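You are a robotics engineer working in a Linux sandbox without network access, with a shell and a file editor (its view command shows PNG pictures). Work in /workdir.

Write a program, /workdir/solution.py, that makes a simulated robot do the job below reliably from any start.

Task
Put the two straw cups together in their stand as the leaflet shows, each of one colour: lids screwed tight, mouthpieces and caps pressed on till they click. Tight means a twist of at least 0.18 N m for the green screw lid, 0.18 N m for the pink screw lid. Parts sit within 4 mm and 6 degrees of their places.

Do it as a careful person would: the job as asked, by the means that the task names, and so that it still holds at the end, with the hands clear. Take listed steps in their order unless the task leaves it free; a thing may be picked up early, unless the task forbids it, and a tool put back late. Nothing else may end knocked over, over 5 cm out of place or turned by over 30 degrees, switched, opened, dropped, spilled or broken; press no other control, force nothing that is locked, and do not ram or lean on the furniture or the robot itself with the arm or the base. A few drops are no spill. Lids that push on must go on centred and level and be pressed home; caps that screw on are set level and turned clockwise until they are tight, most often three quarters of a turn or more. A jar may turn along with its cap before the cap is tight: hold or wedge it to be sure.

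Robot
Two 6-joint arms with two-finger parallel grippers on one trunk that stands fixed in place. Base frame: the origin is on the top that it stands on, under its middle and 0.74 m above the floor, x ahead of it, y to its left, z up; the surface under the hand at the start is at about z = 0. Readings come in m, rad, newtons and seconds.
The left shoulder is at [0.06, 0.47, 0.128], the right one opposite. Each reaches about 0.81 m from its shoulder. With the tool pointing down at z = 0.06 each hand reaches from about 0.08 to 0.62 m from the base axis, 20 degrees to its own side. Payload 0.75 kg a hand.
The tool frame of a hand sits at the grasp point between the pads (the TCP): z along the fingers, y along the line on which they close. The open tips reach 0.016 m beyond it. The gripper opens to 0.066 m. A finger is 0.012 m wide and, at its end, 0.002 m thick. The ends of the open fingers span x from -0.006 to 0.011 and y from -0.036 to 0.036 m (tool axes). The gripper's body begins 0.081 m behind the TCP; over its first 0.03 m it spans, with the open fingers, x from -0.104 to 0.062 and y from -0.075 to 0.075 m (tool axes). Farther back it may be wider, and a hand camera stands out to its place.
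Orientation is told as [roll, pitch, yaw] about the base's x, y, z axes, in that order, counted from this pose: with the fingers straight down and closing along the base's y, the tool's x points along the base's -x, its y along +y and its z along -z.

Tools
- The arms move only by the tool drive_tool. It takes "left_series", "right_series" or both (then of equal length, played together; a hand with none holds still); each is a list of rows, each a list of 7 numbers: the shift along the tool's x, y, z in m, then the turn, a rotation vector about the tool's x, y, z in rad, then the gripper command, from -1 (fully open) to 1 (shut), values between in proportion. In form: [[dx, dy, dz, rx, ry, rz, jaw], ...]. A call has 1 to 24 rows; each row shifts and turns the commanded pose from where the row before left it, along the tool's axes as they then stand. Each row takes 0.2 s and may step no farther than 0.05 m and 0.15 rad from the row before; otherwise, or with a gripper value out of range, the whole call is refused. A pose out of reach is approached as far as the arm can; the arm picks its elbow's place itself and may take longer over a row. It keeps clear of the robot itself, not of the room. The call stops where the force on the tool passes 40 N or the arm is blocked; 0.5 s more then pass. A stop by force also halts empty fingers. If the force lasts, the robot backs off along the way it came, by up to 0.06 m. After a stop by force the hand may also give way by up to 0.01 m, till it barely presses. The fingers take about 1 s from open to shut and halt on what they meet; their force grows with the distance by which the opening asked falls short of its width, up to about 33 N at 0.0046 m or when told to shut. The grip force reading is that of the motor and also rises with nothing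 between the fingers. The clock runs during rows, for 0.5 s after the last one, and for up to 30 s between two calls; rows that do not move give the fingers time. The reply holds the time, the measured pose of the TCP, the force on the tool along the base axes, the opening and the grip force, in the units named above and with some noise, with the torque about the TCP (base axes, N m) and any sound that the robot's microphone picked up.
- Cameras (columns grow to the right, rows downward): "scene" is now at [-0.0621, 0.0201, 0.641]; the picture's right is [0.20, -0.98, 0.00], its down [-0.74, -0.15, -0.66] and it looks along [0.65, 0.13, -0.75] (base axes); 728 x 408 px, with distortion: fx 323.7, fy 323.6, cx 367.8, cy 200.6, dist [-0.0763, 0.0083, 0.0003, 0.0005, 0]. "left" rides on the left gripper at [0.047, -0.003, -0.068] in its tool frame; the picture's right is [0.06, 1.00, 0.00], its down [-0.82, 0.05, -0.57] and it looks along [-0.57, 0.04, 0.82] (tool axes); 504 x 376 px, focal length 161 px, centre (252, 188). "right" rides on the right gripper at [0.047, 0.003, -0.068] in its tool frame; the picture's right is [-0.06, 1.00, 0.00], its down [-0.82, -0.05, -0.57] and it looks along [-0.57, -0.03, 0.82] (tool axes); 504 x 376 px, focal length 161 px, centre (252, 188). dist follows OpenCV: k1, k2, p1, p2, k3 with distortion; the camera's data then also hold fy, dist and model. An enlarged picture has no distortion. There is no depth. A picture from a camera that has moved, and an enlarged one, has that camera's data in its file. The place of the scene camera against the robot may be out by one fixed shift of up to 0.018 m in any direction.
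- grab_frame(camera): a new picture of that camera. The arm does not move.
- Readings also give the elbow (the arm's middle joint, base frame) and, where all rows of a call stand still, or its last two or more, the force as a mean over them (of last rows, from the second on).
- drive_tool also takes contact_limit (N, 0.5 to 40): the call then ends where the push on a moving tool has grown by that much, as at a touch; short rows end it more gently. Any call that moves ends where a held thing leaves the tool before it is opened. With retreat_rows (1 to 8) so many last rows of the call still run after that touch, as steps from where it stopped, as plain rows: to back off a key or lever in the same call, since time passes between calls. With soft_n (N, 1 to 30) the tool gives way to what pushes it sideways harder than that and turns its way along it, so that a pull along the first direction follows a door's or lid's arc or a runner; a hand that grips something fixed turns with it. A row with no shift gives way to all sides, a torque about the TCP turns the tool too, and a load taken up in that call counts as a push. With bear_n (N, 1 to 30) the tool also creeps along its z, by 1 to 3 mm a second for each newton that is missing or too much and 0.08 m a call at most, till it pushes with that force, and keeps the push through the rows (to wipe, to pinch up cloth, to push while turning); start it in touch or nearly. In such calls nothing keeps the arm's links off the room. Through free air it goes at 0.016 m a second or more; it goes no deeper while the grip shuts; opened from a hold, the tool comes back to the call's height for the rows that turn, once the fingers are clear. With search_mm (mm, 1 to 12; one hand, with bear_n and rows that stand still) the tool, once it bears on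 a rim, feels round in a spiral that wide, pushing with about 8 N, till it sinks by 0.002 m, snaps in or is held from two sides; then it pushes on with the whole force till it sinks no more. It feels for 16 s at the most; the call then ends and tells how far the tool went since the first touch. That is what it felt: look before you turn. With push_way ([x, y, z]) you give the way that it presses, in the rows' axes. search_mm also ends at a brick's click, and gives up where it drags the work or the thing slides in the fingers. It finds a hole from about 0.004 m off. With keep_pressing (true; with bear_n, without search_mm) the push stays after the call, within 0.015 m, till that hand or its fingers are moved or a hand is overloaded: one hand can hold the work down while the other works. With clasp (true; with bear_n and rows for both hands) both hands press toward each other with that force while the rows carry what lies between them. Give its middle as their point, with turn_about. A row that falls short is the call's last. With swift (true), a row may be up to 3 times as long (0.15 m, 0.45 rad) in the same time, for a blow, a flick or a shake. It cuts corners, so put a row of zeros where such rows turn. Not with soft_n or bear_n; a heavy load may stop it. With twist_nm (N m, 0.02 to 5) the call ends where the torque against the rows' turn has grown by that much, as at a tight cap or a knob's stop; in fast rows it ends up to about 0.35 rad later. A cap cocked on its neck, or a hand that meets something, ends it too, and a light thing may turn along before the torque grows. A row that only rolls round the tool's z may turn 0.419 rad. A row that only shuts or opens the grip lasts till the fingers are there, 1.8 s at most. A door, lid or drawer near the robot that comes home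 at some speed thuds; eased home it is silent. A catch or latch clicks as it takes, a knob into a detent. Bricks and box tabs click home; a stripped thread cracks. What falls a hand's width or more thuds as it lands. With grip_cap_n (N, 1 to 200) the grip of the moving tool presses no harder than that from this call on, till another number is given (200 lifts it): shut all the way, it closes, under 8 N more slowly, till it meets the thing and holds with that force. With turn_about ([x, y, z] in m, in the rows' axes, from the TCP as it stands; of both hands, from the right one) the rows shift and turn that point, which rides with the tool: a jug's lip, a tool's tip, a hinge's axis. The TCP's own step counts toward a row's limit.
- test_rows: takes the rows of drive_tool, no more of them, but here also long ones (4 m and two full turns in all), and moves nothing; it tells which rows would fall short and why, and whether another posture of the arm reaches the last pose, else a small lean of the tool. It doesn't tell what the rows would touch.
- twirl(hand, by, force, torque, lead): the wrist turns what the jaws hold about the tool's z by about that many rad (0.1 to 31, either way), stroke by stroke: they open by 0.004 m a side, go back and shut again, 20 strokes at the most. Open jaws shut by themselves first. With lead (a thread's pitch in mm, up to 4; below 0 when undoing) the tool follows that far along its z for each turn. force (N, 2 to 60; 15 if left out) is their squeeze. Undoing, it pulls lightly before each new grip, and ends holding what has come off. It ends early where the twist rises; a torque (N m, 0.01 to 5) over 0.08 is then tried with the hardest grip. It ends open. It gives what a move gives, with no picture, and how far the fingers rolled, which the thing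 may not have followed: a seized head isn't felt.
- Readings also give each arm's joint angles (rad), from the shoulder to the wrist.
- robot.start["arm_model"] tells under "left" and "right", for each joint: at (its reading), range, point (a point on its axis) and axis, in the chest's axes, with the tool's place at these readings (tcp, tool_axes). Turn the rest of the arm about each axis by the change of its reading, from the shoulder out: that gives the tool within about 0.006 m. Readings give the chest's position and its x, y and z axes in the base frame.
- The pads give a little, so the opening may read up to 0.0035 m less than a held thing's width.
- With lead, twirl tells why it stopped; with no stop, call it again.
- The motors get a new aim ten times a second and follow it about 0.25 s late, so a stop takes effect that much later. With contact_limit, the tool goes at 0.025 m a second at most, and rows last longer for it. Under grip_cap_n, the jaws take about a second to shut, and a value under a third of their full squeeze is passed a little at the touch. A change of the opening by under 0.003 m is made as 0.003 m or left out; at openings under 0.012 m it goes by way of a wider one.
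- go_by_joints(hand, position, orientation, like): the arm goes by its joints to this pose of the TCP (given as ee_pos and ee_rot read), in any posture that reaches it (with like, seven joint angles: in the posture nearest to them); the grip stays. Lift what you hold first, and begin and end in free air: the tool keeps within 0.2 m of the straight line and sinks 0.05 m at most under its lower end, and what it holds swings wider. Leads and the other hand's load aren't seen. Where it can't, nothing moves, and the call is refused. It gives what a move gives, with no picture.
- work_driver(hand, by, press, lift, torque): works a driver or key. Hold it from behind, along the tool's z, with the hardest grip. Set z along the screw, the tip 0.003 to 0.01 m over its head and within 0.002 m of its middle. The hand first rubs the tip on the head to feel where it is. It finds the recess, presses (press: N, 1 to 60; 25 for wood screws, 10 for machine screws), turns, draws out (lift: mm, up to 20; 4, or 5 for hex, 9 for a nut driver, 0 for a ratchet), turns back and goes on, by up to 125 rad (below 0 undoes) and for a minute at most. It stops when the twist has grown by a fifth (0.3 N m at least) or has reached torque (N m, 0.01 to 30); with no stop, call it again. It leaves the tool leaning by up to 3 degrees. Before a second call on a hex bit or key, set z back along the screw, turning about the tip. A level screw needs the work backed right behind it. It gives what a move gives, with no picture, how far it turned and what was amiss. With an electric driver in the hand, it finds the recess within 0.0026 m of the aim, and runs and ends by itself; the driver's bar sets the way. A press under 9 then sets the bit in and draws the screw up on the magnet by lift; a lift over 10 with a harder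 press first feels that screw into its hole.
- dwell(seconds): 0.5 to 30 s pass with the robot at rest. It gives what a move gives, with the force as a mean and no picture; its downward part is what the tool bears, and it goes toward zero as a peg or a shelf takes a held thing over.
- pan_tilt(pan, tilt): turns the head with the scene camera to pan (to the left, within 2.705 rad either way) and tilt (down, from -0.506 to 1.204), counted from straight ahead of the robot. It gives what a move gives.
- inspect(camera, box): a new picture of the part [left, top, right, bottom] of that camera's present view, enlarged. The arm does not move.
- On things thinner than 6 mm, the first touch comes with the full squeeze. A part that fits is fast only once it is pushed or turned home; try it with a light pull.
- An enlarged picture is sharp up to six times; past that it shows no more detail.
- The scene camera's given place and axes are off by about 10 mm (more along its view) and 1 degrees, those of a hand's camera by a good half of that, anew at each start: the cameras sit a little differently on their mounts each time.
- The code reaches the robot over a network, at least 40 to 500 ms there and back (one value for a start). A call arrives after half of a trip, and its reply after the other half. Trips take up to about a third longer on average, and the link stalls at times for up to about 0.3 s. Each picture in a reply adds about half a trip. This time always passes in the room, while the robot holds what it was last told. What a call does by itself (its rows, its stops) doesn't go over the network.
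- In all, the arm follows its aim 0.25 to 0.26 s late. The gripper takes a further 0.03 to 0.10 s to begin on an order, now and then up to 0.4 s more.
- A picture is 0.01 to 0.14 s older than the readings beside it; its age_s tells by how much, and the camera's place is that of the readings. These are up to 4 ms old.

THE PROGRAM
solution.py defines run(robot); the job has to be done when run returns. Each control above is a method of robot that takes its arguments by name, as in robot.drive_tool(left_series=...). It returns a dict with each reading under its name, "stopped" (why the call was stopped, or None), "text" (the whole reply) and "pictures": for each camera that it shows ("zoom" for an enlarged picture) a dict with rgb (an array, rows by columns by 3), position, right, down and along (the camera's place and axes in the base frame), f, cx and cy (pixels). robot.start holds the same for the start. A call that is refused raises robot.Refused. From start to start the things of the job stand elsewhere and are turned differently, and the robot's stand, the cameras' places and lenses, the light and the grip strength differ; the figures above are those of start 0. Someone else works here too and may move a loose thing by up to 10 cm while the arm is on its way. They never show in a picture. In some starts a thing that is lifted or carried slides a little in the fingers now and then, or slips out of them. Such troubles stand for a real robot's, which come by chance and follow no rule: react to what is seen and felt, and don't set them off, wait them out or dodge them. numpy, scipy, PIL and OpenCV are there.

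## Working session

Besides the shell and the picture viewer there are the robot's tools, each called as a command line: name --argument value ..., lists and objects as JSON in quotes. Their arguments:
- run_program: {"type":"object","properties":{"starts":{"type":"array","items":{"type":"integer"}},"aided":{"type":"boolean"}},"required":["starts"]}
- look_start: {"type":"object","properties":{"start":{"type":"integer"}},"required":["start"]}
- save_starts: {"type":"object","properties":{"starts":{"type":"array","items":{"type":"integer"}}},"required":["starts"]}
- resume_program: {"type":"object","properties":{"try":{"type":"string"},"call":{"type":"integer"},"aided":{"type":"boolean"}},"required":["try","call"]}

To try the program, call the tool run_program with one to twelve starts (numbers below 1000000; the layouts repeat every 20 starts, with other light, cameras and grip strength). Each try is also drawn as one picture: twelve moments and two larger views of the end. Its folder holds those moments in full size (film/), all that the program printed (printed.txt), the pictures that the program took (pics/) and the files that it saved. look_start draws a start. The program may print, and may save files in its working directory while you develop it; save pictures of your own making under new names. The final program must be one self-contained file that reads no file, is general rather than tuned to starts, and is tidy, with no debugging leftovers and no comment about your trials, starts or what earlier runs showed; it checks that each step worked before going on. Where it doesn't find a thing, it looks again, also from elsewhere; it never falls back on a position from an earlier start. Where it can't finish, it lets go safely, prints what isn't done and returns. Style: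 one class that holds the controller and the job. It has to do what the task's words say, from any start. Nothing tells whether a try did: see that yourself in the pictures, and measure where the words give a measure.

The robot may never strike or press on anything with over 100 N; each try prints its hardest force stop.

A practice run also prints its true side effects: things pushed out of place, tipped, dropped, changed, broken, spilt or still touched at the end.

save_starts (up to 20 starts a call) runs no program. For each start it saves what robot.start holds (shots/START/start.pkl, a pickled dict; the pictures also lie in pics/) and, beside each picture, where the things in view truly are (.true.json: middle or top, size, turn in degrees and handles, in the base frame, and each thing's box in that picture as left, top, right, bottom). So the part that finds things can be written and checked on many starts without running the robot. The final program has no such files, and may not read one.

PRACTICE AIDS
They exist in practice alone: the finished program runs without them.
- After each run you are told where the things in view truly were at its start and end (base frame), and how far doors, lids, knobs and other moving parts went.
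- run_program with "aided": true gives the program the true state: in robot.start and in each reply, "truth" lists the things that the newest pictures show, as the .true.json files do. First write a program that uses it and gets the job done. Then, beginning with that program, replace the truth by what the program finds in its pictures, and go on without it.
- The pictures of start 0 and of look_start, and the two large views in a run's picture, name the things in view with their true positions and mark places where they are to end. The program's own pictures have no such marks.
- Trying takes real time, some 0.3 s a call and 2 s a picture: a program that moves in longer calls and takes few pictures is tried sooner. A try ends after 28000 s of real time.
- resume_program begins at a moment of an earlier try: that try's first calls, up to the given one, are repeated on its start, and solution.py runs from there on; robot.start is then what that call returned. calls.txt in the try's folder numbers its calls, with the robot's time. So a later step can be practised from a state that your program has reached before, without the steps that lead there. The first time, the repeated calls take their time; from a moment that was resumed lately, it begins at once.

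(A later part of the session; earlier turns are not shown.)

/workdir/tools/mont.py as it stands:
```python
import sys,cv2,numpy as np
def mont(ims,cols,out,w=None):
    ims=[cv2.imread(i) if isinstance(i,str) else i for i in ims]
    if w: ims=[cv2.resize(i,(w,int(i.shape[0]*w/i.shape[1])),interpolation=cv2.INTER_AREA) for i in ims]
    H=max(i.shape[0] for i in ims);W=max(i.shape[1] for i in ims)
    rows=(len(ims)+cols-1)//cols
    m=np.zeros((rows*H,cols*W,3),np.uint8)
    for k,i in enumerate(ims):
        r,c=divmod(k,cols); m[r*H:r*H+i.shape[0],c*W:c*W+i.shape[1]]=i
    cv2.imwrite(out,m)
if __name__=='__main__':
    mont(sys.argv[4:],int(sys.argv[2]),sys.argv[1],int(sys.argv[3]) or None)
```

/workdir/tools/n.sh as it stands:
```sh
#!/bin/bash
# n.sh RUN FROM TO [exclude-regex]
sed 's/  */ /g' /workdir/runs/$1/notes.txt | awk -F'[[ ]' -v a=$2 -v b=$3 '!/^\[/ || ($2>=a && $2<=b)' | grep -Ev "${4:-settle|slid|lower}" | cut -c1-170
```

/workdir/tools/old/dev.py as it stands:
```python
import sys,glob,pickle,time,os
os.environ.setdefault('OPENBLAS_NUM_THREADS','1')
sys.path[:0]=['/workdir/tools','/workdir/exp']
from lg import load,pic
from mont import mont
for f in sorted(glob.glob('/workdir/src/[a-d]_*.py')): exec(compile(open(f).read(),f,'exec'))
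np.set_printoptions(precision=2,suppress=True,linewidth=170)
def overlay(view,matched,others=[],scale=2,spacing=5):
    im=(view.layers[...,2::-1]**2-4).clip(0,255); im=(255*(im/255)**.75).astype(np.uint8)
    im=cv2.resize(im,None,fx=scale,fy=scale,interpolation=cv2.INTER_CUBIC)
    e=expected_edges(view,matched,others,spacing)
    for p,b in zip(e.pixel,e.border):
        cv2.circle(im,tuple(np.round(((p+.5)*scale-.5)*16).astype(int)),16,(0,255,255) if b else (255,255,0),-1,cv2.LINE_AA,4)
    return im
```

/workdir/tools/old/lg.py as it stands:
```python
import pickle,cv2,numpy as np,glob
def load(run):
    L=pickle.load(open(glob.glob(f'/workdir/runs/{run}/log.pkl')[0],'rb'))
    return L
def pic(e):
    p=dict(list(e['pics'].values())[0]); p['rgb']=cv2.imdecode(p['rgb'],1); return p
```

```bash
cd /workdir; sed -n 276,283p src/g_job.py; echo ......; sed -n 515,901p src/g_job.py
```

```text
        if arm.load:
            arm.hold = inverse(arm.pose) @ arm.load.pose
        note("  measure", difference(arm.pose, arm.stand @ links(arm.q)[2]) / np.repeat([MM, DEG], 3), part.name, part.match.outline, part.match.outer, part.match.detail, part.match.inner, *[note("m", v, marks, self.robot_in(v)) or "" for v in views])
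        return borne_out(part, 0.42 if part.upset else 0.6, 0.4)

    def look_at_seat(self, arm, part, doubt):
        """Measures a part at its seat, and all that is under it, from the head and the hand."""
        point = (apply(self.mate_of(part).pose, EZ * JOINTS[part.kind].mouth) + middle_of(part)) / 2
......

    def look_at_loose(self, arm, part):
        """Measures a loose part from the head and the hand; where it fits badly, it is sought anew."""
        spot = middle_of(part)
        views = [self.close_view(None, spot, part.shape.radius + 0.03), self.hand_view(arm)]
        self.measure(arm, views, part, lying(part, 1.5), 1.5)
        for rival in [] if borne_out(part, 0.95, 0.7) else self.find(views[1], [part]):
            fit([(view, [rival], self.scenery(view, part)) for view in views], [(rival, lying(rival, 1.5))])
            note("  rival", middle_of(rival) / MM, tilt_of(rival.pose) / DEG, rival.match.worth, part.match.worth)
            if rival.match.worth > part.match.worth + 5:
                part.pose, part.match = rival.pose, rival.match
        if not borne_out(part, 0.55 if part.upset else 0.72, 0.2):
            part.pose = None
            part.ghosts.append(spot)
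            raise RuntimeError(f"the {part.name} is gone")

    def aim(self, errand):
        """Brings the open hand before the part and corrects the errand's tool pose; False if the part has moved."""
        part, arm, before = errand.part, errand.arm, errand.part.pose
        arm.jaw = jaw_for(errand.grip.gap)
        self.go_to(arm, errand.tool @ pose(p=-EZ * BACK_OFF))
        self.look_at_loose(arm, part)
        tool = spun_like(part, before) @ inverse(before) @ errand.tool
        moved = difference(tool, errand.tool)
        planned, room = room_around(arm, joints_for(inverse(arm.base) @ [errand.tool, tool]), errand.grip.gap,
                                    self.obstacles(arm, part))
        note("  pick moved", moved / np.repeat([MM, DEG], 3), planned / MM, room / MM)
        errand.tool = tool
        return norm(moved[:3]) < 9 * MM and norm(moved[3:]) < 12 * DEG and room > min(planned - 1.5 * MM, MARGIN)

    def pick(self, errand):
        part, arm, grip = errand.part, errand.arm, errand.grip
        for back, speed in ((0.02, 0.5), (0.005, 0.25)):
            target = errand.tool @ pose(p=-EZ * back)
            self.slide(arm, target, speed)
            if (inverse(arm.pose) @ target)[2, 3] > 9 * MM:
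                part.dead_ends.append(errand.tool)
                raise RuntimeError(f"something is in the way to the {part.name}")
        self.settle(arm, nudged(errand.tool, EZ * MM))
        self.set_gap(arm, 0, grip_cap_n=JOINTS[part.kind].squeeze)
        note("  gripped", arm.gap / MM, grip.width / MM, arm.squeeze)
        part.misses.append(grip.width)
        if not 0.5 * grip.width < arm.gap < grip.width + (9 if part.upset else 3) * MM:
            raise RuntimeError(f"the fingers missed the {part.name}")
        arm.load, arm.hold, arm.errand, part.carrier = part, inverse(grip.held.tool), errand, arm
        part.squash = np.clip(1 - (arm.gap + 1.3 * MM) / grip.width, 0, 14 * JOINTS[part.kind].give)
        self.slide(arm, nudged(arm.pose, EZ * self.lift_for(part)), 0.4)
        part.misses.pop()
        return arm

    def look_at_load(self, arm):
        part = arm.load
        view = self.close_view(arm, middle_of(part), part.shape.radius + 0.025)
        if not self.measure(arm, [view], part, pinched(part), 3):
            raise RuntimeError(f"the {part.name} isn't in the fingers as it should be")
        note("  in hand", difference(arm.hold @ arm.errand.grip.held.tool @ pose(p=PAD), pose(p=PAD)) / np.repeat([MM, DEG], 3), part.squash * 100.)

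    # ------------------------------------------------------------------------ putting it on

    def deliver(self, arm):
        """Takes the held part to its seat if this grip allows that, else to a stopover."""
        self.look_at_load(arm)
        part, errand = arm.load, arm.errand
        holds = [Record(tool=inverse(arm.hold), gap=errand.grip.held.gap, skew=0)]
        cost, tools = self.ways_to_seat(part, holds, [arm])
        if np.isfinite(cost[0, 0]) and errand.stopover is None:
            self.go_to(arm, nudged(tools[0, 0], EZ * JOINTS[part.kind].rise))
            return self.insert(arm)
        for T in chain([] if errand.stopover is None else [errand.stopover], self.stopovers(part)):
            cost, tools = self.ways(part, nudged(T, EZ * 2 * MM), holds, [arm])
            if np.isfinite(cost[0, 0]):
                part.misses = []
                return self.put_down(arm, nudged(tools[0, 0], -EZ * 2 * MM))
        return self.put_down(arm, errand.tool)

    def put_down(self, arm, tool):
        note("put down", arm.load.name, tool[:3, 3] / MM)
        self.go_to(arm, nudged(tool, EZ * 0.05))
        self.slide(arm, nudged(tool, EZ * 5 * MM), 0.3)
        self.settle(arm, tool)
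        self.let_go(arm, arm.errand.grip.held.gap)
        self.back_off(arm)

    def hold_above_seat(self, arm, height):
        return nudged(self.seat_of(arm.load), EZ * height) @ inverse(arm.hold)

    def lower(self, arm, height, step):
        """Lowers the held part along its mate's axis to a height above its seat, or till it is held up."""
        part, heights = arm.load, [np.inf, np.inf]
        meeting = self.off_seat(part).meeting
        for _ in range(40):
            error = apply(self.seat_of(part), meeting) + EZ * height - apply(part.pose, meeting)
            heights.append(-error[2])
            is_pressed = self.strain(arm) > 10 * MM and (arm.push > 7 or part.kind not in PUSH_FITS)
            stalled = is_pressed and heights[-3] - heights[-1] < 0.6 * step
            note("  lower", error / MM, self.strain(arm) / MM, self.reply[f"{arm.side}_contact_force"])
            if heights[-1] < 0.6 * MM or stalled or arm.push > 12 or self.strain(arm) > 17 * MM:
                break
            self.creep(arm, np.r_[0.8 * error[:2], -step * (norm(error[:2]) < 1.5 * MM)])

    def insert(self, arm):
        """Centres the held part just above its mate, lowers it on and lets go."""
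        part, fitting = arm.load, JOINTS[arm.load.kind]
        inside = max(fitting.entry - 5 * MM, 0)
        off = self.look_at_seat(arm, part, 3)
        for _ in range(4):
            if off.angle > 10 * DEG:
                raise RuntimeError(f"the {part.name} has turned in the fingers")
            self.slide(arm, self.hold_above_seat(arm, fitting.entry + 12 * MM), 0.3)
            for height, step in ((fitting.entry + 3 * MM, 1.8 * MM), (inside, 1.2 * MM), (0, 2 * MM)):
                off = self.look_at_seat(arm, part, 1.5)
                if off.above > inside + 2.2 * MM and (step == 2 * MM or off.angle > 3 * DEG or off.beside > 4 * MM):
                    break
                self.lower(arm, height, step)
            else:
                self.relax(arm)
                self.let_go(arm, arm.errand.grip.held.gap)
                self.back_off(arm)
                return self.look_at_seat(arm, part, 2)
        raise RuntimeError(f"the {part.name} doesn't go on")

    # ------------------------------------------------------------------------ making it fast

    def over(self, arm, part, lean, roll):
        """The tool pose that sets the fingertips on the part, leaning away from the shoulder."""
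        height = BEARINGS[part.kind][0] * MM if part.kind in BEARINGS else part.shape.points[:, 2].max() + 0.01
        spot = np.r_[self.seat_of(part)[:2, 3], part.pose[2, 3] + height]
        x, y, _ = spot - arm.shoulder
        R = about(EZ, np.arctan2(y, x)) @ about(EY, -lean) @ DOWN @ about(EZ, roll)
        return pose(R, spot) @ pose(p=(-PAD[0] * (part.kind != LID), 0, -TIP))

    def come_over(self, part, roll):
        """Brings the nearer hand over the part, as upright as its reach allows; returns it and its lean."""
        arm = min(self.arms, key=lambda arm: norm(arm.shoulder - part.pose[:3, 3]))
        for lean in np.arange(0, 1 if part.kind == LID else 30, 4) * DEG:
            above = nudged(self.over(arm, part, lean, roll), EZ * 0.012)
            if joint_room(joints_for(inverse(arm.stand) @ above)) > 0.2:
                break
        self.park(self.other(arm))
        arm.jaw = jaw_for((BEARINGS[part.kind][1] + 8) * MM if part.kind in BEARINGS else WIDEST)
        self.go_to(arm, self.over(arm, part, lean + 10 * DEG, roll) @ pose(p=-EZ * BACK_OFF))
        self.look_at_seat(arm, part, 2)
        return arm, lean

    def bear_on(self, arm, part, lean, roll):
        """Sets the fingertips gently on the part."""
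        self.slide(arm, nudged(self.over(arm, part, lean, roll), EZ * 0.012), 0.3)
        self.look_at_seat(arm, part, 1.5)
        target = self.over(arm, part, lean, roll)
        self.settle(arm, nudged(target, EZ * 4 * MM))
        self.set_gap(arm, BEARINGS[part.kind][1] * MM, grip_cap_n=28)
        self.settle(arm, target)

    def press(self, arm, force, place):
        """Raises the downward push to so many newtons, or till something clicks, keeping the hand over its place."""
        for _ in range(24):
            if arm.push > force - 1 or self.clicked:
                break
            order = links(joints_for(arm.order) + np.clip(0.7 * (force - arm.push), 1, 4) * lead_for_push(arm.q))[2]
            self.play(arm, [nudged(order, (apply(place, PAD) - apply(arm.pose, PAD)) * (0.5, 0.5, 0))])
            note("  press", (apply(place, PAD) - apply(arm.pose, PAD)) / MM, self.reply[f"{arm.side}_contact_force"], arm.gap / MM)

    def relax(self, arm):
        """Takes all strain off the joints, step by step so that the hand can't jump up."""
        slack, ceiling = difference(links(arm.reading)[2], arm.order), arm.pose[2, 3] + 5 * MM
        steps = 1 + int(norm(slack[:3]) / 0.012)
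        for _ in range(steps):
            self.play(arm, [nudged(arm.order, *(slack * share / steps).reshape(2, 3)) for share in (0.5, 1)])
            if arm.pose[2, 3] > ceiling and arm.push < 5:
                arm.order = links(arm.reading)[2]
                break

    def roll(self, arm, angle, pitch=0.0):
        """Turns the hand clockwise, following a thread of that pitch."""
        angles = np.linspace(0, angle, 2 + int(abs(angle) / 0.3))[1:]
        self.play(arm, [nudged(arm.order @ pose(about(EZ, a)), -EZ * pitch * a / 2 / np.pi) for a in angles])
        note("  roll", arm.q[5], arm.twist, arm.push)

    def find_handles(self, colour):
        """Finds how the ring is turned on its cup; returns the ring, or None if it isn't there."""
        ring = self.named(colour, RING)
        view = self.close_view(None, middle_of(ring), 0.08)
        trials = [placed(ring, nudged(ring.pose, turn=EZ * angle * DEG)) for angle in range(0, 180, 10)]
        for trial in trials:
            fit([(view, [trial], self.scenery(view, ring))], [(trial, stiffness(0.3, (0.2, 0.2, 6)))], (14, 6, 4))
        best = max(trials, key=lambda trial: (trial.match.outline - 0.6) * trial.match.outer)
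        note("  handles", difference(best.pose, self.seat_of(best))[5] / DEG, [round((t.match.outline - 0.6) * t.match.outer) for t in trials])
        if best.match.outline < 0.5:
            return None
        ring.pose = best.pose
        return ring

    def look_at_handles(self, colour):
        """The clockwise turn of the cup that would set its handles straight."""
        ring = self.find_handles(colour)
        if ring is None:
            raise RuntimeError(f"the {colour} handles aren't where they should be")
        return difference(ring.pose, self.seat_of(ring))[5]

    def tighten(self, arm):
        """Turns on in small steps, pressing so that the cup doesn't turn along; True once the lid is tight."""
        place, force, twists = arm.pose, 22, [0, 0, 0, arm.twist]
        for _ in range(80):
            if max(np.mean(twists[-count:]) - TWIST_NOISE / count for count in (1, 2, 4)) >= TIGHT:
                return True
            if arm.q[5] > JOINT_HIGH[5] - 0.1:
                break
            force = force if twists[-1] < 0.12 else np.clip(force + 0.7, 25, 31)
            with suppress(RuntimeError):  # a stop by force only eases the push
                self.press(arm, force, place)
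                self.roll(arm, 0.08 if twists[-1] < 0.12 else 0.04)
                twists.append(arm.twist)
        return False

    def straighten(self, arm, colour):
        """Turns the cup, which the hand holds from above, till its handles lie along the stand."""
        for _ in range(4):
            askew = self.look_at_handles(colour)
            if abs(askew) < 1.2 * DEG:
                break
            self.roll(arm, askew - np.pi * np.sign(askew) * (abs(arm.q[5] + askew) > JOINT_HIGH[5]))

    def screw_on(self, lid):
        """Runs the lid down its thread in strokes, tightens it, and turns the cup till the handles are straight."""
        first, last = JOINT_LOW[5] + 0.1, JOINT_HIGH[5] - 0.05
        arm, lean = self.come_over(lid, first)
        loose = THREAD * np.clip(1.25 + self.off_seat(lid).above / JOINTS[LID].travel, 0, 1)
        for _ in range(4):
            self.bear_on(arm, lid, lean, first)
            self.set_gap(arm, 0)
            self.press(arm, 11, arm.pose)
            stroke = min(loose, last - first)
            self.roll(arm, stroke, PITCH)
            loose, lid.pose = loose - stroke, nudged(lid.pose, -EZ * PITCH * stroke / 2 / np.pi)
            lid.carrier = self.mate_of(lid)
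            is_tight = self.tighten(arm)
            self.relax(arm)
            if is_tight:
                break
            self.set_gap(arm, BEARINGS[LID][1] * MM)
            self.slide(arm, nudged(arm.pose, EZ * 0.012), 0.3)
            self.roll(arm, first - arm.q[5])
            self.look_at_handles(lid.colour)
        else:
            raise RuntimeError(f"the {lid.name} doesn't get tight")
        self.straighten(arm, lid.colour)
        self.set_gap(arm, BEARINGS[LID][1] * MM)
        self.back_off(arm)
        if self.look_at_seat(arm, lid, 2).above > 1.5 * MM - JOINTS[LID].travel:
            raise RuntimeError(f"the {lid.name} hasn't gone down its thread")

    def press_home(self, part):
        arm, lean = self.come_over(part, 0)
        self.bear_on(arm, part, lean, 0)
        self.press(arm, 33, self.over(arm, part, lean, 0))
        self.relax(arm)
        self.set_gap(arm, 0.024)
        self.back_off(arm)
        travel = JOINTS[part.kind].travel
        if not self.clicked and self.look_at_seat(arm, part, 3).above > -0.7 * travel:
            raise RuntimeError(f"the {part.name} hasn't clicked")
        part.pose = nudged(self.seat_of(part), -EZ * travel)

    def finish(self, cap):
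        """Turns the finished cup back by its cap if the pressing has left its handles askew."""
        if abs(self.look_at_handles(cap.colour)) > 2.5 * DEG:
            arm, lean = self.come_over(cap, 0)
            self.set_gap(arm, 0.06)
            target = self.over(arm, cap, lean, 0) @ pose(p=EZ * 0.028)
            self.slide(arm, target, 0.3)
            self.settle(arm, target)
            self.set_gap(arm, 0, grip_cap_n=JOINTS[CAP].squeeze)
            self.straighten(arm, cap.colour)
            self.set_gap(arm, 0.06)
            self.back_off(arm)
            self.look_at_seat(arm, cap, 2)

    # ------------------------------------------------------------------------ the steps

    def prepare(self):
        for arm in self.arms:
            self.park(arm)
        self.take_stock(self.find_workplace(), self.parts)
        for arm in self.arms:
            self.learn_arm(arm)
        self.furnish()

    def take_up_riders(self, cup):
        """Accounts for the parts on a cup that was set up anew; the uppermost has its step done again."""
        cup.shape, cup.upset, riders = SHAPES[CUP], False, self.restack(cup)
        for part in riders:
            part.done = part.kind == RING or part is not riders[-1]
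            part.carrier = cup if part.done else None
        if riders and self.find_handles(cup.colour) is None:
            for part in riders:
                part.pose, part.carrier, part.seated, part.done = None, None, False, False

    def advance(self, part):
        """One go at a part: finds it, puts it on and makes it fast."""
        holder = next((arm for arm in self.arms if arm.load), None)
        if holder:
            self.deliver(holder)
        elif part.seated:
            self.come_over(part, 0)
        else:
            self.survey()
            if part.pose is None:
                self.search(part)
            self.deliver(self.fetch(part))
        if part.seated:
            checkpoint(self)
            if part.kind == CUP:
                self.take_up_riders(part)
            elif part.kind == LID:
                self.screw_on(part)
            elif part.kind in PUSH_FITS and not self.clicked:
                self.press_home(part)
            if part.kind == CAP:
                self.finish(part)
            part.done, self.clicked = True, False
            part.carrier = None if part.kind == CUP else self.named(part.colour, CUP)
        if not self.next_part():
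            self.last_look()

    def last_look(self):
        """Takes a finished cup up again if it has since been upset or turned."""
        self.survey()
        for cap in (self.named(colour, CAP) for colour in COLOURS):
            if cap.done and abs(self.look_at_handles(cap.colour)) > 4 * DEG:
                cap.done, cap.setback = False, "the handles are askew"

    def recover(self, arm):
        """Brings a hand back into free air after a setback; a part that is on its mate stays there."""
        part, is_caught = arm.load, arm.shove > 20
        if is_caught:
            self.relax(arm)
        if part and not self.is_on_seat(part):
            arm.errand.failures += 1
            off, rise = self.off_seat(part), JOINTS[part.kind].rise
            if off.beside < 0.03 and off.above < rise - 0.01:
                self.slide(arm, nudged(arm.pose, EZ * (rise - off.above)), 0.3)
            if arm.errand.failures > 2:
                self.put_down(arm, nudged(arm.errand.tool, EZ * 2 * MM))
        elif part or is_caught or room_around(arm, arm.q[None], arm.gap, self.obstacles(arm))[0] < 0.015:
            self.relax(arm)
            self.let_go(arm, arm.gap + 0.016)
            if part:
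                part.seated = True
            self.back_off(arm)

    def next_part(self):
        """The first part in the leaflet's order that isn't done, unless its cup has been given up."""
        given_up = {part.colour for part in self.parts if not part.done and part.tries >= TRIES}
        return next((part for part in self.parts if not part.done and part.colour not in given_up), None)

    def assemble(self):
        while part := self.next_part():
            checkpoint(self)
            part.tries += 1
            try:
                self.advance(part)
            except Exception as setback:
                note("TROUBLE", setback)
                print(f"Setback: {setback}.")
                part.setback = setback
                for arm in self.arms:
                    with suppress(RuntimeError):
                        self.recover(arm)

    def run(self):
        try:
            self.prepare()
            self.assemble()
        except Exception as setback:
            print(f"Can't go on: {setback}.")
        for arm in self.arms:
            with suppress(RuntimeError):
                if arm.load:
                    self.put_down(arm, arm.errand.tool)
                self.park(arm)
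        for part in self.parts:
            if not part.done:
                print(f"Not done: the {part.name} ({part.setback}).")


def run(robot):
    StrawCupJob(robot).run()
```

```bash
cd /workdir; cat src/b_parts.py; sed -n 150,328p src/c_vision.py
```

```text
# ---------------------------------------------------------------------------- the kit, in mm

def handle_ring():
    solids = [lathe([(27.9, 0), (32.5, 0), (32.5, 6), (26.7, 6), (26.7, 1.5)])]
    bend = [(31, 3), (47.5, 3), (53.2, 0.2), (55.8, -7.1), (56.8, -25.9), (46.7, -37.5)]
    for side in (1, -1):
        path = np.array([(side * x, 0, z) for x, z in bend], float)
        solids += [rod(a, b + unit(b - a) * 0.8, 3.5) for a, b in zip(path, path[1:])]
    return shape(*solids)


COLOURS = ("green", "pink")
CUP, RING, STRAW, LID, MOUTHPIECE, CAP = KINDS = (
    "cup", "handle ring", "valve straw", "screw lid", "mouthpiece", "dust cap")
PUSH_FITS = MOUTHPIECE, CAP
SHAPES = {
    CUP: shape(lathe([(0, 0), (24.6, 0), (26.6, 2), (29.8, 72), (26, 72), (26, 92), (23.6, 92), (23.6, 3),
                      (0, 3)])),
    RING: handle_ring(),
    STRAW: shape(lathe([(2.5, 0), (3.5, 0), (3.5, 76), (22, 76), (22.8, 79.7), (25.2, 79.7), (25.2, 81.8),
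                        (4.9, 81.8), (4.95, 113), (4.6, 114), (2.7, 114)])),
    LID: shape(lathe([(27, 0), (29.8, 0), (29.8, 18.8), (18.9, 18.8), (18.9, 26.8), (6.5, 26.8), (6.5, 16.3),
                      (27, 16.3)])),
    MOUTHPIECE: shape(lathe([(6.4, 0), (8.5, 0), (8.5, 17.8), (4.8, 24.1), (4.1, 38), (2.6, 38), (2.6, 16),
                             (6.4, 16)])),
    CAP: shape(lathe([(20.6, 0), (22.2, 0), (22, 39.3), (19.8, 48.7), (14, 54.9), (0, 54.9), (0, 53),
                      (20.3, 41)])),
}
RESTING_TILTS = {CUP: (0, 87, 180), RING: (0, 53, 180), STRAW: (0, 75, 123), LID: (0, 90, 180),
                 MOUTHPIECE: (0, 90), CAP: (0, 90, 180)}
STOPOVER_TILTS = {CUP: (0, 87), RING: (53, 80), STRAW: (75,), LID: (0, 90), MOUTHPIECE: (0, 90), CAP: (0, 90)}


def joint(mate, mouth, height, home, entry, rise, squeeze, give):
    """How a part goes on its mate, in mm.

    mouth is the height on the mate at which they meet, height that at which the part comes to rest
    and home that at which it is fast. entry and rise tell how far above its rest the part begins to
    fit closely and is wholly clear. squeeze is the grip's force in newtons, give the part's softness.
    """
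    return Record(mate=mate, mouth=mouth * MM, height=height * MM, travel=(height - home) * MM, entry=entry * MM,
                  rise=rise * MM, squeeze=squeeze, give=give)


JOINTS = {
    CUP: joint("socket", 20, 0, 0, 20, 45, 17, 0.005),
    RING: joint(CUP, 92, 72, 72, 20, 75, 22, 1e-9),
    STRAW: joint(CUP, 92, 12.4, 12.4, 3, 98, 12, 0.03),
    LID: joint(CUP, 92, 85.3, 79.2, 26, 48, 20, 0.002),
    MOUTHPIECE: joint(STRAW, 114, 100, 95, 14, 34, 11, 0.03),
    CAP: joint(LID, 26.8, 20.6, 19.2, 6.2, 64, 17, 0.01),
}
PITCH, THREAD = 4 * MM, 3 * np.pi
TIGHT = 0.235  # N m: the 0.18 that are asked for, and a margin for the wrist's friction
TWIST_NOISE = 0.135  # N m by which a single reading has to pass that
# Where the fingertips bear on a part to fasten it, in mm: the height on the part and their gap.
BEARINGS = {LID: (18.8, 50), MOUTHPIECE: (23.5, 10.5), CAP: (55, 12)}

BOARD = shape(box((-135, 135), (-359.5, 359.5), (0, 9)))
BED = shape(box((-135, 135), (-359.5, 359.5), (-100, 9)), box((-45.4, 45.4), (-114, 114), (-100, 19)))
PLATE = shape(box((-45.4, 45.4), (-114, 114), (11.3, 19)))
SOCKET = shape(lathe([(28.2, 0), (34, 0), (34, 20), (30.2, 20), (28.2, 18)]))
RING_POST = shape(lathe([(0, 9), (31, 9), (31, 55), (24.5, 55), (24.5, 58), (0, 58)]))
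STRAW_POST = shape(lathe([(5.5, 9), (16.9, 9), (16.9, 87), (5.5, 87)]))
PIN = shape(rod((0, 0, 9), (0, 0, 16.3), 3.9))
LEAFLET = shape(box((0, 2), (-210, 210), (0, 297)))
PRINT = shape(box((0, 2), (-210, 210), (45, 297)))
TABLE = shape(box((-2000, 2000), (-2000, 2000), (-500, 0)))
WALLS = shape(box((387, 900), (-2000, 2000), (0, 2000)), box((-2000, 2000), (-1300, -735), (140, 2000)),
              box((-2000, 2000), (-1300, -772), (0, 140)))
MAST = shape(rod((0, 0, 0), (0, 0, 15), 54), box((-38, 38), (-38, 38), (0, 55)), rod((0, 0, 0), (-90, 0, 450), 24))


def fixtures_on(board, colours):
    """The board with its posts and the stand; colours names the left and the right socket's."""
    def fixed(name, form, colour, *place):
        return thing(name, form, board.pose @ pose(p=np.array(place) * MM), colour, board)

    things = [fixed("board", BOARD, "wood", 0, 0, 0), fixed("plate", PLATE, "white", 0, 0, 0)]
    for side, colour in zip((1, -1), colours):
        things += [fixed("socket", SOCKET, colour, 0, 68 * side, 19),
                   fixed("ring post", RING_POST, "wood", 78, 285.3 * side, 0),
                   fixed("straw post", STRAW_POST, "wood", 85, 175.1 * side, 0),
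                   fixed("pin", PIN, "wood", -100, 65 * side, 0)]
    return things


    rows = np.vstack(rows)
    return np.c_[apply(T, rows[:, :3]), rows[:, 3:6] @ T[:3, :3].T, rows[:, 6:9] @ T[:3, :3].T, rows[:, 9]]


def expected_edges(view, matched, others, spacing):
    """The points on the matched things where the picture should show an edge."""
    rows = np.vstack([np.c_[c, np.full(len(c), i)]
                      for i, c in enumerate(contour(item, view, spacing) for item in matched)])
    pixel, depth = project(view, rows[:, :3])
    inside = (depth > 0.02) & np.all((pixel > 4) & (pixel < view.size - 5), 1)
    rows, pixel = rows[inside], pixel[inside]
    everything, eye = matched + others, eye_of(view)[:3, 3]
    sight = rows[:, :3] + rows[:, 6:9] * 0.05 * MM - eye
    visible = cast(everything, eye, unit(sight))[0] > norm(sight) - 1.5 * MM
    rows, pixel = rows[visible], pixel[visible]
    across = unit(project(view, rows[:, :3] + rows[:, 3:6] * 1e-4)[0] - pixel)[:, ::-1] * (1, -1)
    outward = project(view, rows[:, :3] + rows[:, 6:9] * 1e-4)[0] - pixel
    across *= np.where(np.sum(across * outward, 1) < 0, -1, 1)[:, None]
    beside = pixel + across * np.array([-2.2, -0.4, 0.4, 2.5])[:, None, None]
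    _, index, normal = cast(everything, eye, rays(view, beside.reshape(-1, 2)))
    index, normal = index.reshape(4, -1), normal.reshape(4, -1, 3)
    palette = list(COLOURS) + ["wood", "white", "black", None]
    codes = np.array([palette.index(t.colour) for t in everything] + [len(palette)])
    owner = rows[:, 10].astype(int)
    own = codes[index] == codes[owner]
    clear = np.all(codes[index] != palette.index(None), 0)
    border = own[0] & own[1] & ~own[2] & ~own[3] & (rows[:, 9] > 0)
    alike = np.sum(normal[:-1] * normal[1:], -1) > 0.8
    shading = own.all(0) & alike[0] & alike[2] & ~alike[1]
    keep = clear & (border | shading)
    hue = np.where(border & (codes[owner] < len(COLOURS)), codes[owner], -1)
    return Record(point=rows[keep, :3], pixel=pixel[keep], across=across[keep], owner=owner[keep],
                  hue=hue[keep], border=border[keep])


def sample(layers, pixels):
    pixels = pixels.astype(np.float32)
    return cv2.remap(layers, pixels[..., 0], pixels[..., 1], cv2.INTER_LINEAR,
                     borderMode=cv2.BORDER_REPLICATE)


def seen_edges(view, edges, reach):
    """Up to three offsets across each expected edge at which the picture has one (inf for none)."""
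    if not len(edges.pixel):
        return np.zeros((0, 3))
    steps = np.arange(-reach - 3, reach + 4)
    line = edges.pixel[:, None] + edges.across[:, None] * steps[:, None]
    along = edges.across[:, None, ::-1] * (1.5, -1.5)
    strip = sum(sample(view.layers, line + k * along) for k in (-1, 0, 1)) / 3
    coloured = edges.hue[:, None] >= 0
    change = strip[:, 3:-1, :3] - strip[:, 1:-3, :3]
    slope = np.hypot(norm(change), 3 * coloured * (change @ (0.85, -1.37, 0.52)))
    tint = strip[np.arange(len(strip)), :, 3 + np.maximum(edges.hue, 0)]
    drop = (tint[:, :-4] - tint[:, 4:])[:, 1:-1]
    before, here, after = slope[:, :-2], slope[:, 1:-1], slope[:, 2:]
    tinted = (drop > 0.2) | (drop > -0.1) & (here > 1) & (tint[:, :reach + 2].max(1, keepdims=True) > 0.3)
    peak = (here >= before) & (here > after) & np.where(coloured, tinted, here > 0.3)
    strength = np.where(peak, np.where(coloured, (drop + 0.15) * here, here), 0)
    offset = steps[3:-3] + (before - after) / (2 * (before - 2 * here + after) - 1e-9)
    best = np.argsort(-strength, 1)[:, :3]
    strength = np.take_along_axis(strength, best, 1)
    return np.where(strength > 0.3 * strength[:, :1], np.take_along_axis(offset, best, 1), np.inf)


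def edge_rates(view, edges, matched, bodies):
    """How far each edge moves across itself, in pixels, as the bodies shift, turn and are squashed."""
    eye = eye_of(view)
    local = apply(inverse(eye), edges.point)
    slant = -np.sum(edges.across * local[:, :2], 1) / local[:, 2]
    push = np.c_[edges.across, slant] @ eye[:3, :3].T * (view.f / local[:, 2:])
    columns = [np.zeros((len(push), 0))]
    for body in bodies:
        rides = np.array([item is body or item.carrier is body for item in matched], float)
        sign = rides[edges.owner] - (view.body is body)
        hand = (getattr(body, "carrier", None) or body).pose
        pinch = (hand[:3, 3] - edges.point) @ hand[:3, 1] * (push @ hand[:3, 1])
        columns.append(np.c_[push, np.cross(edges.point - body.pose[:3, 3], push), pinch] * sign[:, None])
    return np.hstack(columns), norm(push)


def nearest(offsets, expected):
    return offsets[np.arange(len(offsets)), np.abs(offsets - expected[:, None]).argmin(1)]


def stiffness(shift, turn, squash=1e-8):
    """Information matrix for a pose known to so many mm and degrees along the base axes."""
    return np.diag(1 / np.r_[np.broadcast_to(shift, 3) * MM, np.broadcast_to(turn, 3) * DEG, squash] ** 2)


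def pinched(item):
    """Information matrix for a held part, which can slide and pivot between the pads."""
    hand, change = item.carrier.pose, np.eye(7)
    change[:3, :3] = change[3:6, 3:6] = hand[:3, :3].T
    change[:3, 3:6] = hand[:3, :3].T @ np.cross(np.eye(3), item.pose[:3, 3] - apply(hand, PAD))
    return change.T @ stiffness((1, 0.4, 1), (0.8, 2, 0.8), JOINTS[item.kind].give) @ change


def lying(item, play):
    """Information matrix for a part at rest, whose height and tilt have little play unless it is upset."""
    change, play = np.eye(7), play * (5 if item.upset else 1)
    change[:3, 3:6] = np.cross(np.eye(3), item.pose[:3, 3] - middle_of(item))
    return change.T @ stiffness((2, 2, 0.15 * play), (1.2 * play, 1.2 * play, 4)) @ change


def fit(sights, free, reaches=(10, 5, 3), spacing=7):
    """Moves the free bodies till the matched things' edges lie on those of the pictures.

    sights lists (view, matched things, other things); free lists (body, prior information).
    Each matched thing gets a match record that tells how much of its outline and its inner edges
    was found. Returns the covariance of the free poses.
    """
    bodies, size = [body for body, _ in free], 7 * len(free)
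    prior, total = block_diag(*(information for _, information in free)), np.zeros(size)
    things = list({id(t): t for _, matched, others in sights for t in matched + others}.values())
    for reach in reaches:
        parts = []
        for view, matched, others in sights:
            edges = expected_edges(view, matched, others, spacing)
            rates, scale = edge_rates(view, edges, matched, bodies)
            crowd = np.maximum(np.bincount(edges.owner, minlength=1)[edges.owner] / 40, 1)
            parts.append((rates, seen_edges(view, edges, reach), np.hypot(0.4, scale * 0.1 * MM),
                          np.where(edges.hue >= 0, 1, 0.5) / crowd, edges.border,
                          np.array([id(t) for t in matched])[edges.owner]))
        rates, offsets, noise, trust, border, owner = (np.concatenate(p) for p in zip(*parts))
        step = np.zeros(size)
        for width in np.geomspace(reach / 2, max(reach / 6, 1), 6):
            target = np.clip(nearest(offsets, rates @ step), -1e3, 1e3)
            miss = (target - rates @ step) / np.maximum(width, 2 * noise)
            weighted = rates.T * (trust / (1 + miss ** 2) ** 2 / np.maximum(noise, width / 3) ** 2)
            information = prior + weighted @ rates
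            step = np.linalg.solve(information, weighted @ target - prior @ total)
        total += step
        moves = {}
        for (body, stiff), change in zip(free, step.reshape(-1, 7)):
            moves[id(body)] = nudged(body.pose, change[:3], change[3:6]) @ inverse(body.pose)
            body.pose = moves[id(body)] @ body.pose
            if stiff[6, 6] < 1e12:
                body.squash = np.clip(body.squash + change[6], 0, 0.4)
        for item in things:
            if id(item.carrier) in moves:
                item.pose = moves[id(item.carrier)] @ item.pose
    found = np.abs(nearest(offsets, rates @ step) - rates @ step) < 3.2 * noise
    for item in (t for _, matched, _ in sights for t in matched):
        outer, inner = (owner == id(item)) & border, (owner == id(item)) & ~border
        item.match = Record(outline=found[outer].sum() / max(outer.sum(), 1), outer=outer.sum(),
                            detail=found[inner].sum() / max(inner.sum(), 1), inner=inner.sum(),
                            share=found[outer | inner].sum() / max((outer | inner).sum(), 1),
                            count=found[outer | inner].sum(), total=(outer | inner).sum(),
                            worth=np.sum(found[outer] - 0.6) + 0.6 * np.sum(found[inner] - 0.5))
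    return inverse(information)


def borne_out(item, outline, detail):
    """Whether about these shares of a fitted thing's outline and inner edges were found."""
    match = item.match
    return (match.outline - outline) * match.outer > -3 and (match.detail - detail) * match.inner > -6


def best_shift(view, matched, others, reach):
    """The shift in pixels that best lays the things' coloured outlines on the picture's."""
    edges = expected_edges(view, matched, others, 6)
    keep = np.flatnonzero(edges.hue >= 0)
    keep = keep[::1 + len(keep) // 300]
    if not len(keep):
        return np.zeros(2)
    steps = np.linspace(-reach, reach, 31)
    shifts = np.stack(np.meshgrid(steps, steps), -1).reshape(-1, 2)
    score = -0.08 * len(keep) * norm(shifts / reach) ** 2
    for hue in np.unique(edges.hue[keep]):
        k = keep[edges.hue[keep] == hue]
        tint = cv2.GaussianBlur(view.layers[..., 3 + hue], (0, 0), reach / 18)
        for side in (1, -1):
            spots = edges.pixel[k] - side * edges.across[k] * reach / 14
            score += side * sample(tint, spots[:, None] + shifts).sum(0)
    return shifts[score.argmax()]
```

```bash
cd /workdir; tools/n.sh 053_start318 345 430 | cut -c1-220 | head -120; cat tools/dev.py; ls runs/053_start318 | head -60
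```

```text
[348 o75] checkpoint 489.50
[353 o75] stand [-0.15 -0.07 -0. -0. -0. -0.02]
[353 o75] found pink valve straw [114.1 115.95 18.52] 74.04 True 0.93 0.01 1.00
[353 o76] plan pink valve straw right 0.44 0.00 0.08 0.36 tilt 25.57 50.00 10.00 23.00 0
[356 o78] measure [ 0.17 -0.75 1.26 0.13 0.08 -0.06] pink valve straw 0.92 118 0.93 44 
[356 o78] rival [115.81 78.8 36.76] 125.71 -39.10 48.60
[356 o78] pick moved [ 0.26 -0.25 -0.86 0.74 0.11 0.23] 11.58 10.91
[361 o78] gripped 7.20 10.00 17.70
[363 o79] measure [-0.77 -0.29 0.99 0.11 0.14 0.01] pink valve straw 1.00 9 1.00 9 
[363 o79] in hand [ 0.91 0.11 -0.66 0.32 -0.7 0.52] 12.99
[367 o79] WIDER pink valve straw 0.06 51 0.46 54
[367 o81] measure [ 0.38 -2.48 0.95 0.24 0.22 -0.39] pink valve straw 0.07 28 0.67 36 
[367 o81] TROUBLE the pink valve straw isn't where it should be
[367 o81] checkpoint 520.50
[368 o82] measure [ 0.11 -0.23 -0.45 -0.33 0.01 -0.21] pink valve straw 0.00 2 0.55 11 
[368 o82] in hand [ -3.8 2.98 6.53 -9.95 -16.44 -9.59] 6.99
[371 o82] WIDER pink valve straw 0.08 48 0.37 63
[371 o84] measure [ 0.07 -1.93 0.42 0.11 -0.25 -0.09] pink valve straw 0.12 50 0.39 57 
[371 o84] TROUBLE the pink valve straw isn't where it should be
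[371 o84] checkpoint 526.30
[372 o85] measure [ 0.47 -1.44 1.16 -0.2 -0.19 -0.02] pink valve straw 0.67 3 0.36 11 
[372 o85] in hand [ -3.38 4.22 6.06 -12.62 -15.12 -13.79] 6.65
[375 o85] WIDER pink valve straw 0.09 45 0.34 64
[375 o87] measure [ 0.15 -2.14 1.69 0.09 -0.17 0.1 ] pink valve straw 0.07 43 0.33 64 
[375 o87] TROUBLE the pink valve straw isn't where it should be
[375 o87] put down pink valve straw [116.52 72.34 38.41]
[378 o87] checkpoint 543.20
[379 o87] WIDER pink valve straw 0.29 7 0.67 9
[379 o88] measure [ 0.21 0.34 0.41 0.02 -0.01 0.09] pink valve straw 0.00 3 1.00 3 
[379 o88] in hand [-14.99 7.05 4.42 -10.55 4.03 -19.67] 1.48
[383 o88] WIDER pink valve straw 0.02 43 0.35 57
[383 o90] measure [ 0.54 -1.1 4.58 -0.5 -0.66 0.78] pink valve straw 0.02 42 0.37 54 
[383 o90] TROUBLE the pink valve straw isn't where it should be
[383 o90] put down pink valve straw [116.52 72.34 38.41]
[386 o90] checkpoint 564.50
[387 o90] WIDER pink valve straw 0.00 6 0.33 3
[387 o91] measure [ 0.4 0.01 0.37 0.02 -0.04 -0.02] pink valve straw 1.00 3 0.46 13 
[387 o91] in hand [-20.41 -0.43 4.9 -5.32 19.84 -4.69] 2.89
[391 o91] WIDER pink valve straw 0.05 43 0.37 71
[391 o93] measure [-0.53 -2.5 5.81 -0.28 -0.6 0.02] pink valve straw 0.02 42 0.40 68 
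[391 o93] TROUBLE the pink valve straw isn't where it should be
[391 o93] put down pink valve straw [116.52 72.34 38.41]
[394 o93] checkpoint 585.10
[395 o94] measure [ 0.25 0. 0.26 0.01 -0.02 -0.01] pink valve straw 0.75 4 0.40 10 
[395 o94] in hand [-23.02 1.94 6.28 -5.04 26.77 -6.88] 7.98
[398 o94] WIDER pink valve straw 0.11 35 0.44 16
[398 o96] measure [-0.28 -0.32 0.24 0.12 -0.01 -0.18] pink valve straw 0.09 35 0.71 14 
[398 o96] TROUBLE the pink valve straw isn't where it should be
[398 o96] put down pink valve straw [116.52 72.34 38.41]
[400 o96] checkpoint 600.40
[401 o97] measure [-0.1 -0. -0.07 -0.01 0.01 0.01] pink valve straw 0.60 5 0.00 0 
[401 o97] in hand [-21.1 6.48 4.82 -0.36 30.21 -11.02] 15.14
[404 o97] WIDER pink valve straw 0.05 37 0.16 38
[404 o99] measure [-0.93 -0.62 -0.11 0.17 -0.33 -0.19] pink valve straw 0.49 59 0.40 48 
[404 o99] TROUBLE the pink valve straw isn't where it should be
[404 o99] put down pink valve straw [116.52 72.34 38.41]
[406 o99] checkpoint 615.70
[407 o100] measure [ 0.13 0.36 0.68 0.06 -0.03 0.06] pink valve straw 1.00 24 0.69 16 
[407 o100] in hand [ 5.57 3.7 -0.16 20.12 24.78 -5.2 ] 2.36
[410 o100] WIDER pink valve straw 0.43 82 0.42 59
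[410 o102] measure [ 0.16 0.2 0.08 -0.37 -0.04 -0.1 ] pink valve straw 1.00 80 0.73 37 
[410 o102] off pink valve straw [ -1.07 1.06 103.01] 27.59 9.78 mate [ 0.64 -67.92 19.45] 0.18
[410 o102] TROUBLE the pink valve straw has turned in the fingers
[410 o102] put down pink valve straw [116.52 72.34 38.41]
[412 o102] checkpoint 631.30
[413 o103] measure [ 0.21 0.21 1.74 -0.02 -0.03 0.15] pink valve straw 1.00 24 1.00 7 
[413 o103] in hand [ -0.23 -1.6 -11.13 11.99 46.7 -25.79] 9.63
[413 o103] put down pink valve straw [116.52 72.34 36.41]
[415 o103] TROUBLE stopped in row 6 (right hand): the force on the tool passed its limit at 40 N (the readings are from after the stop); the commanded pose is now the mea
[415 o103] put down pink valve straw [116.52 72.34 38.41]
[417 o103] checkpoint 638.80
[418 o104] measure [ 0.84 0.27 1.71 -0. -0.08 0.12] pink valve straw 1.00 23 1.00 7 
[418 o104] in hand [ -0.78 -1.31 -11.04 12.07 47.34 -24.37] 8.60
[418 o104] put down pink valve straw [116.52 72.34 36.41]
[420 o104] TROUBLE stopped in row 5 (right hand): the force on the tool passed its limit at 40 N (the readings are from after the stop); the commanded pose is now the mea
[420 o104] put down pink valve straw [116.52 72.34 38.41]
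[422 o104] checkpoint 646.60
[423 o105] measure [ 0.36 -0.11 1.42 0. -0.01 0.07] pink valve straw 0.96 25 0.80 5 
[423 o105] in hand [ -1.61 -1.01 -10.78 11.82 49.25 -25.17] 12.11
[423 o105] put down pink valve straw [116.52 72.34 36.41]
[425 o105] TROUBLE stopped in row 6 (right hand): the force on the tool passed its limit at 40 N (the readings are from after the stop); the commanded pose is now the mea
[425 o105] put down pink valve straw [116.52 72.34 38.41]
[429 o105] checkpoint 658.40
import sys,glob,pickle,time,os,json
os.environ.setdefault('OPENBLAS_NUM_THREADS','1')
sys.path[:0]=['/workdir/tools']
from mont import mont
for f in sorted(glob.glob('/workdir/src/[a-z]_*.py'))+['/workdir/tools/dev_tail.py']: exec(compile(open(f).read(),f,'exec'))
U=np.repeat([MM,DEG],3)
def load(run):
    out=[]; f=open(glob.glob(f'/workdir/runs/{run}/log.pkl')[0],'rb')
    while True:
        try: out.append(pickle.load(f))
        except Exception: return out
def dec(r): return {**r,'pictures':{c:{**p,'rgb':cv2.imdecode(p['rgb'],1)} for c,p in r['pictures'].items()}}
class Replay:
    """Plays a log back; skips ahead to the next call of the asked name."""
    Refused=KeyError
    def __init__(s,run,at=0): s.L=load(run); s.start=dec(s.L[0][2]); s.i=at
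    def __getattr__(s,name):
        def call(**k):
            s.i+=1
            while s.L[s.i][0]!=name: s.i+=1
            _D.calls=s.i; return dec(s.L[s.i][2])
        return call
def restore(run,call,first=0):
    job=StrawCupJob(Replay(run,call-first)); vars(job).update(pickle.load(open(f'/workdir/runs/{run}/state{call}.pkl','rb')))
    _refresh(job)
    return job
class Fake:
    """Ideal arms without pictures."""
    Refused=KeyError
    def __init__(s,start):
        s.start=start; s.r=dict(start); s.n=0
    def drive_tool(s,**k):
        from scipy.spatial.transform import Rotation as Ro
        for h in SIDES:
            rows=k.get(h+'_series')
            if not rows: continue
            assert len(rows)<=24
            T=pose(Ro.from_euler('xyz',s.r[h+'_ee_rot']).as_matrix()@DOWN,s.r[h+'_ee_pos'])
            for r in rows:
                assert norm(r[:3])<=.05 and norm(r[3:6])<=.15,r
                T=T@pose(rot(r[3:6]),r[:3])
            s.n+=len(rows)*.2+.7
            s.r={**s.r,h+'_ee_pos':T[:3,3],h+'_ee_rot':Ro.from_matrix(T[:3,:3]@DOWN).as_euler('xyz'),h+'_finger_gap':.033*(1-r[6]),'stopped':None}
        return s.r
def layout(n):
    d,im,v=pickle.load(open(f'/workdir/shots/L{n}.pkl','rb')); j=StrawCupJob.__new__(StrawCupJob); vars(j).update(d); return j,im,v
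def measures(run,want=lambda call,name:True):
    """Yields (call, job, args) of each logged measure()."""
    L=load(run); f=open(f'/workdir/runs/{run}/measures.pkl','rb'); forms={**_forms(),'WALL':WALLS}
    first=int(open(f'/workdir/runs/{run}/notes.txt').read().split()[0][1:]); first=first if first>45 else 0
    class Un(pickle.Unpickler):
        def persistent_load(s,k): return forms[k] if isinstance(k,str) else k
    while True:
        try: call,name=pickle.load(f); d,*args=Un(f).load()
        except EOFError: return
        if not want(call,name): continue
        for v in args[1]:
            n,k,r=L[call-first+v.layers]; v.layers=view_of(dec(r)['pictures']['zoom' if n=='inspect' else k['camera']],None).layers
        j=StrawCupJob.__new__(StrawCupJob); vars(j).update(d); yield call,j,args
calls.txt
film
film.png
log.pkl
measures.pkl
notes.txt
o001_stock.jpg
o002_stock.jpg
o003_m.jpg
o004_m.jpg
o005_m.jpg
o006_m.jpg
o007_m.jpg
o008_m.jpg
o009_m.jpg
o010_m.jpg
o011_m.jpg
o012_m.jpg
o013_m.jpg
o014_m.jpg
o015_m.jpg
o016_stock.jpg
o017_m.jpg
o018_m.jpg
o019_m.jpg
o020_m.jpg
o021_m.jpg
o022_m.jpg
o023_m.jpg
o024_m.jpg
o025_m.jpg
o026_m.jpg
o027_m.jpg
o028_m.jpg
o029_m.jpg
o030_stock.jpg
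o031_m.jpg
o032_m.jpg
o033_m.jpg
o034_m.jpg
o035_m.jpg
o036_m.jpg
o037_m.jpg
o038_m.jpg
o039_m.jpg
o040_m.jpg
o041_m.jpg
o042_m.jpg
o043_m.jpg
o044_stock.jpg
o045_m.jpg
o046_m.jpg
o047_m.jpg
o048_m.jpg
o049_m.jpg
o050_m.jpg
o051_m.jpg
o052_m.jpg
o053_m.jpg
o054_m.jpg
```

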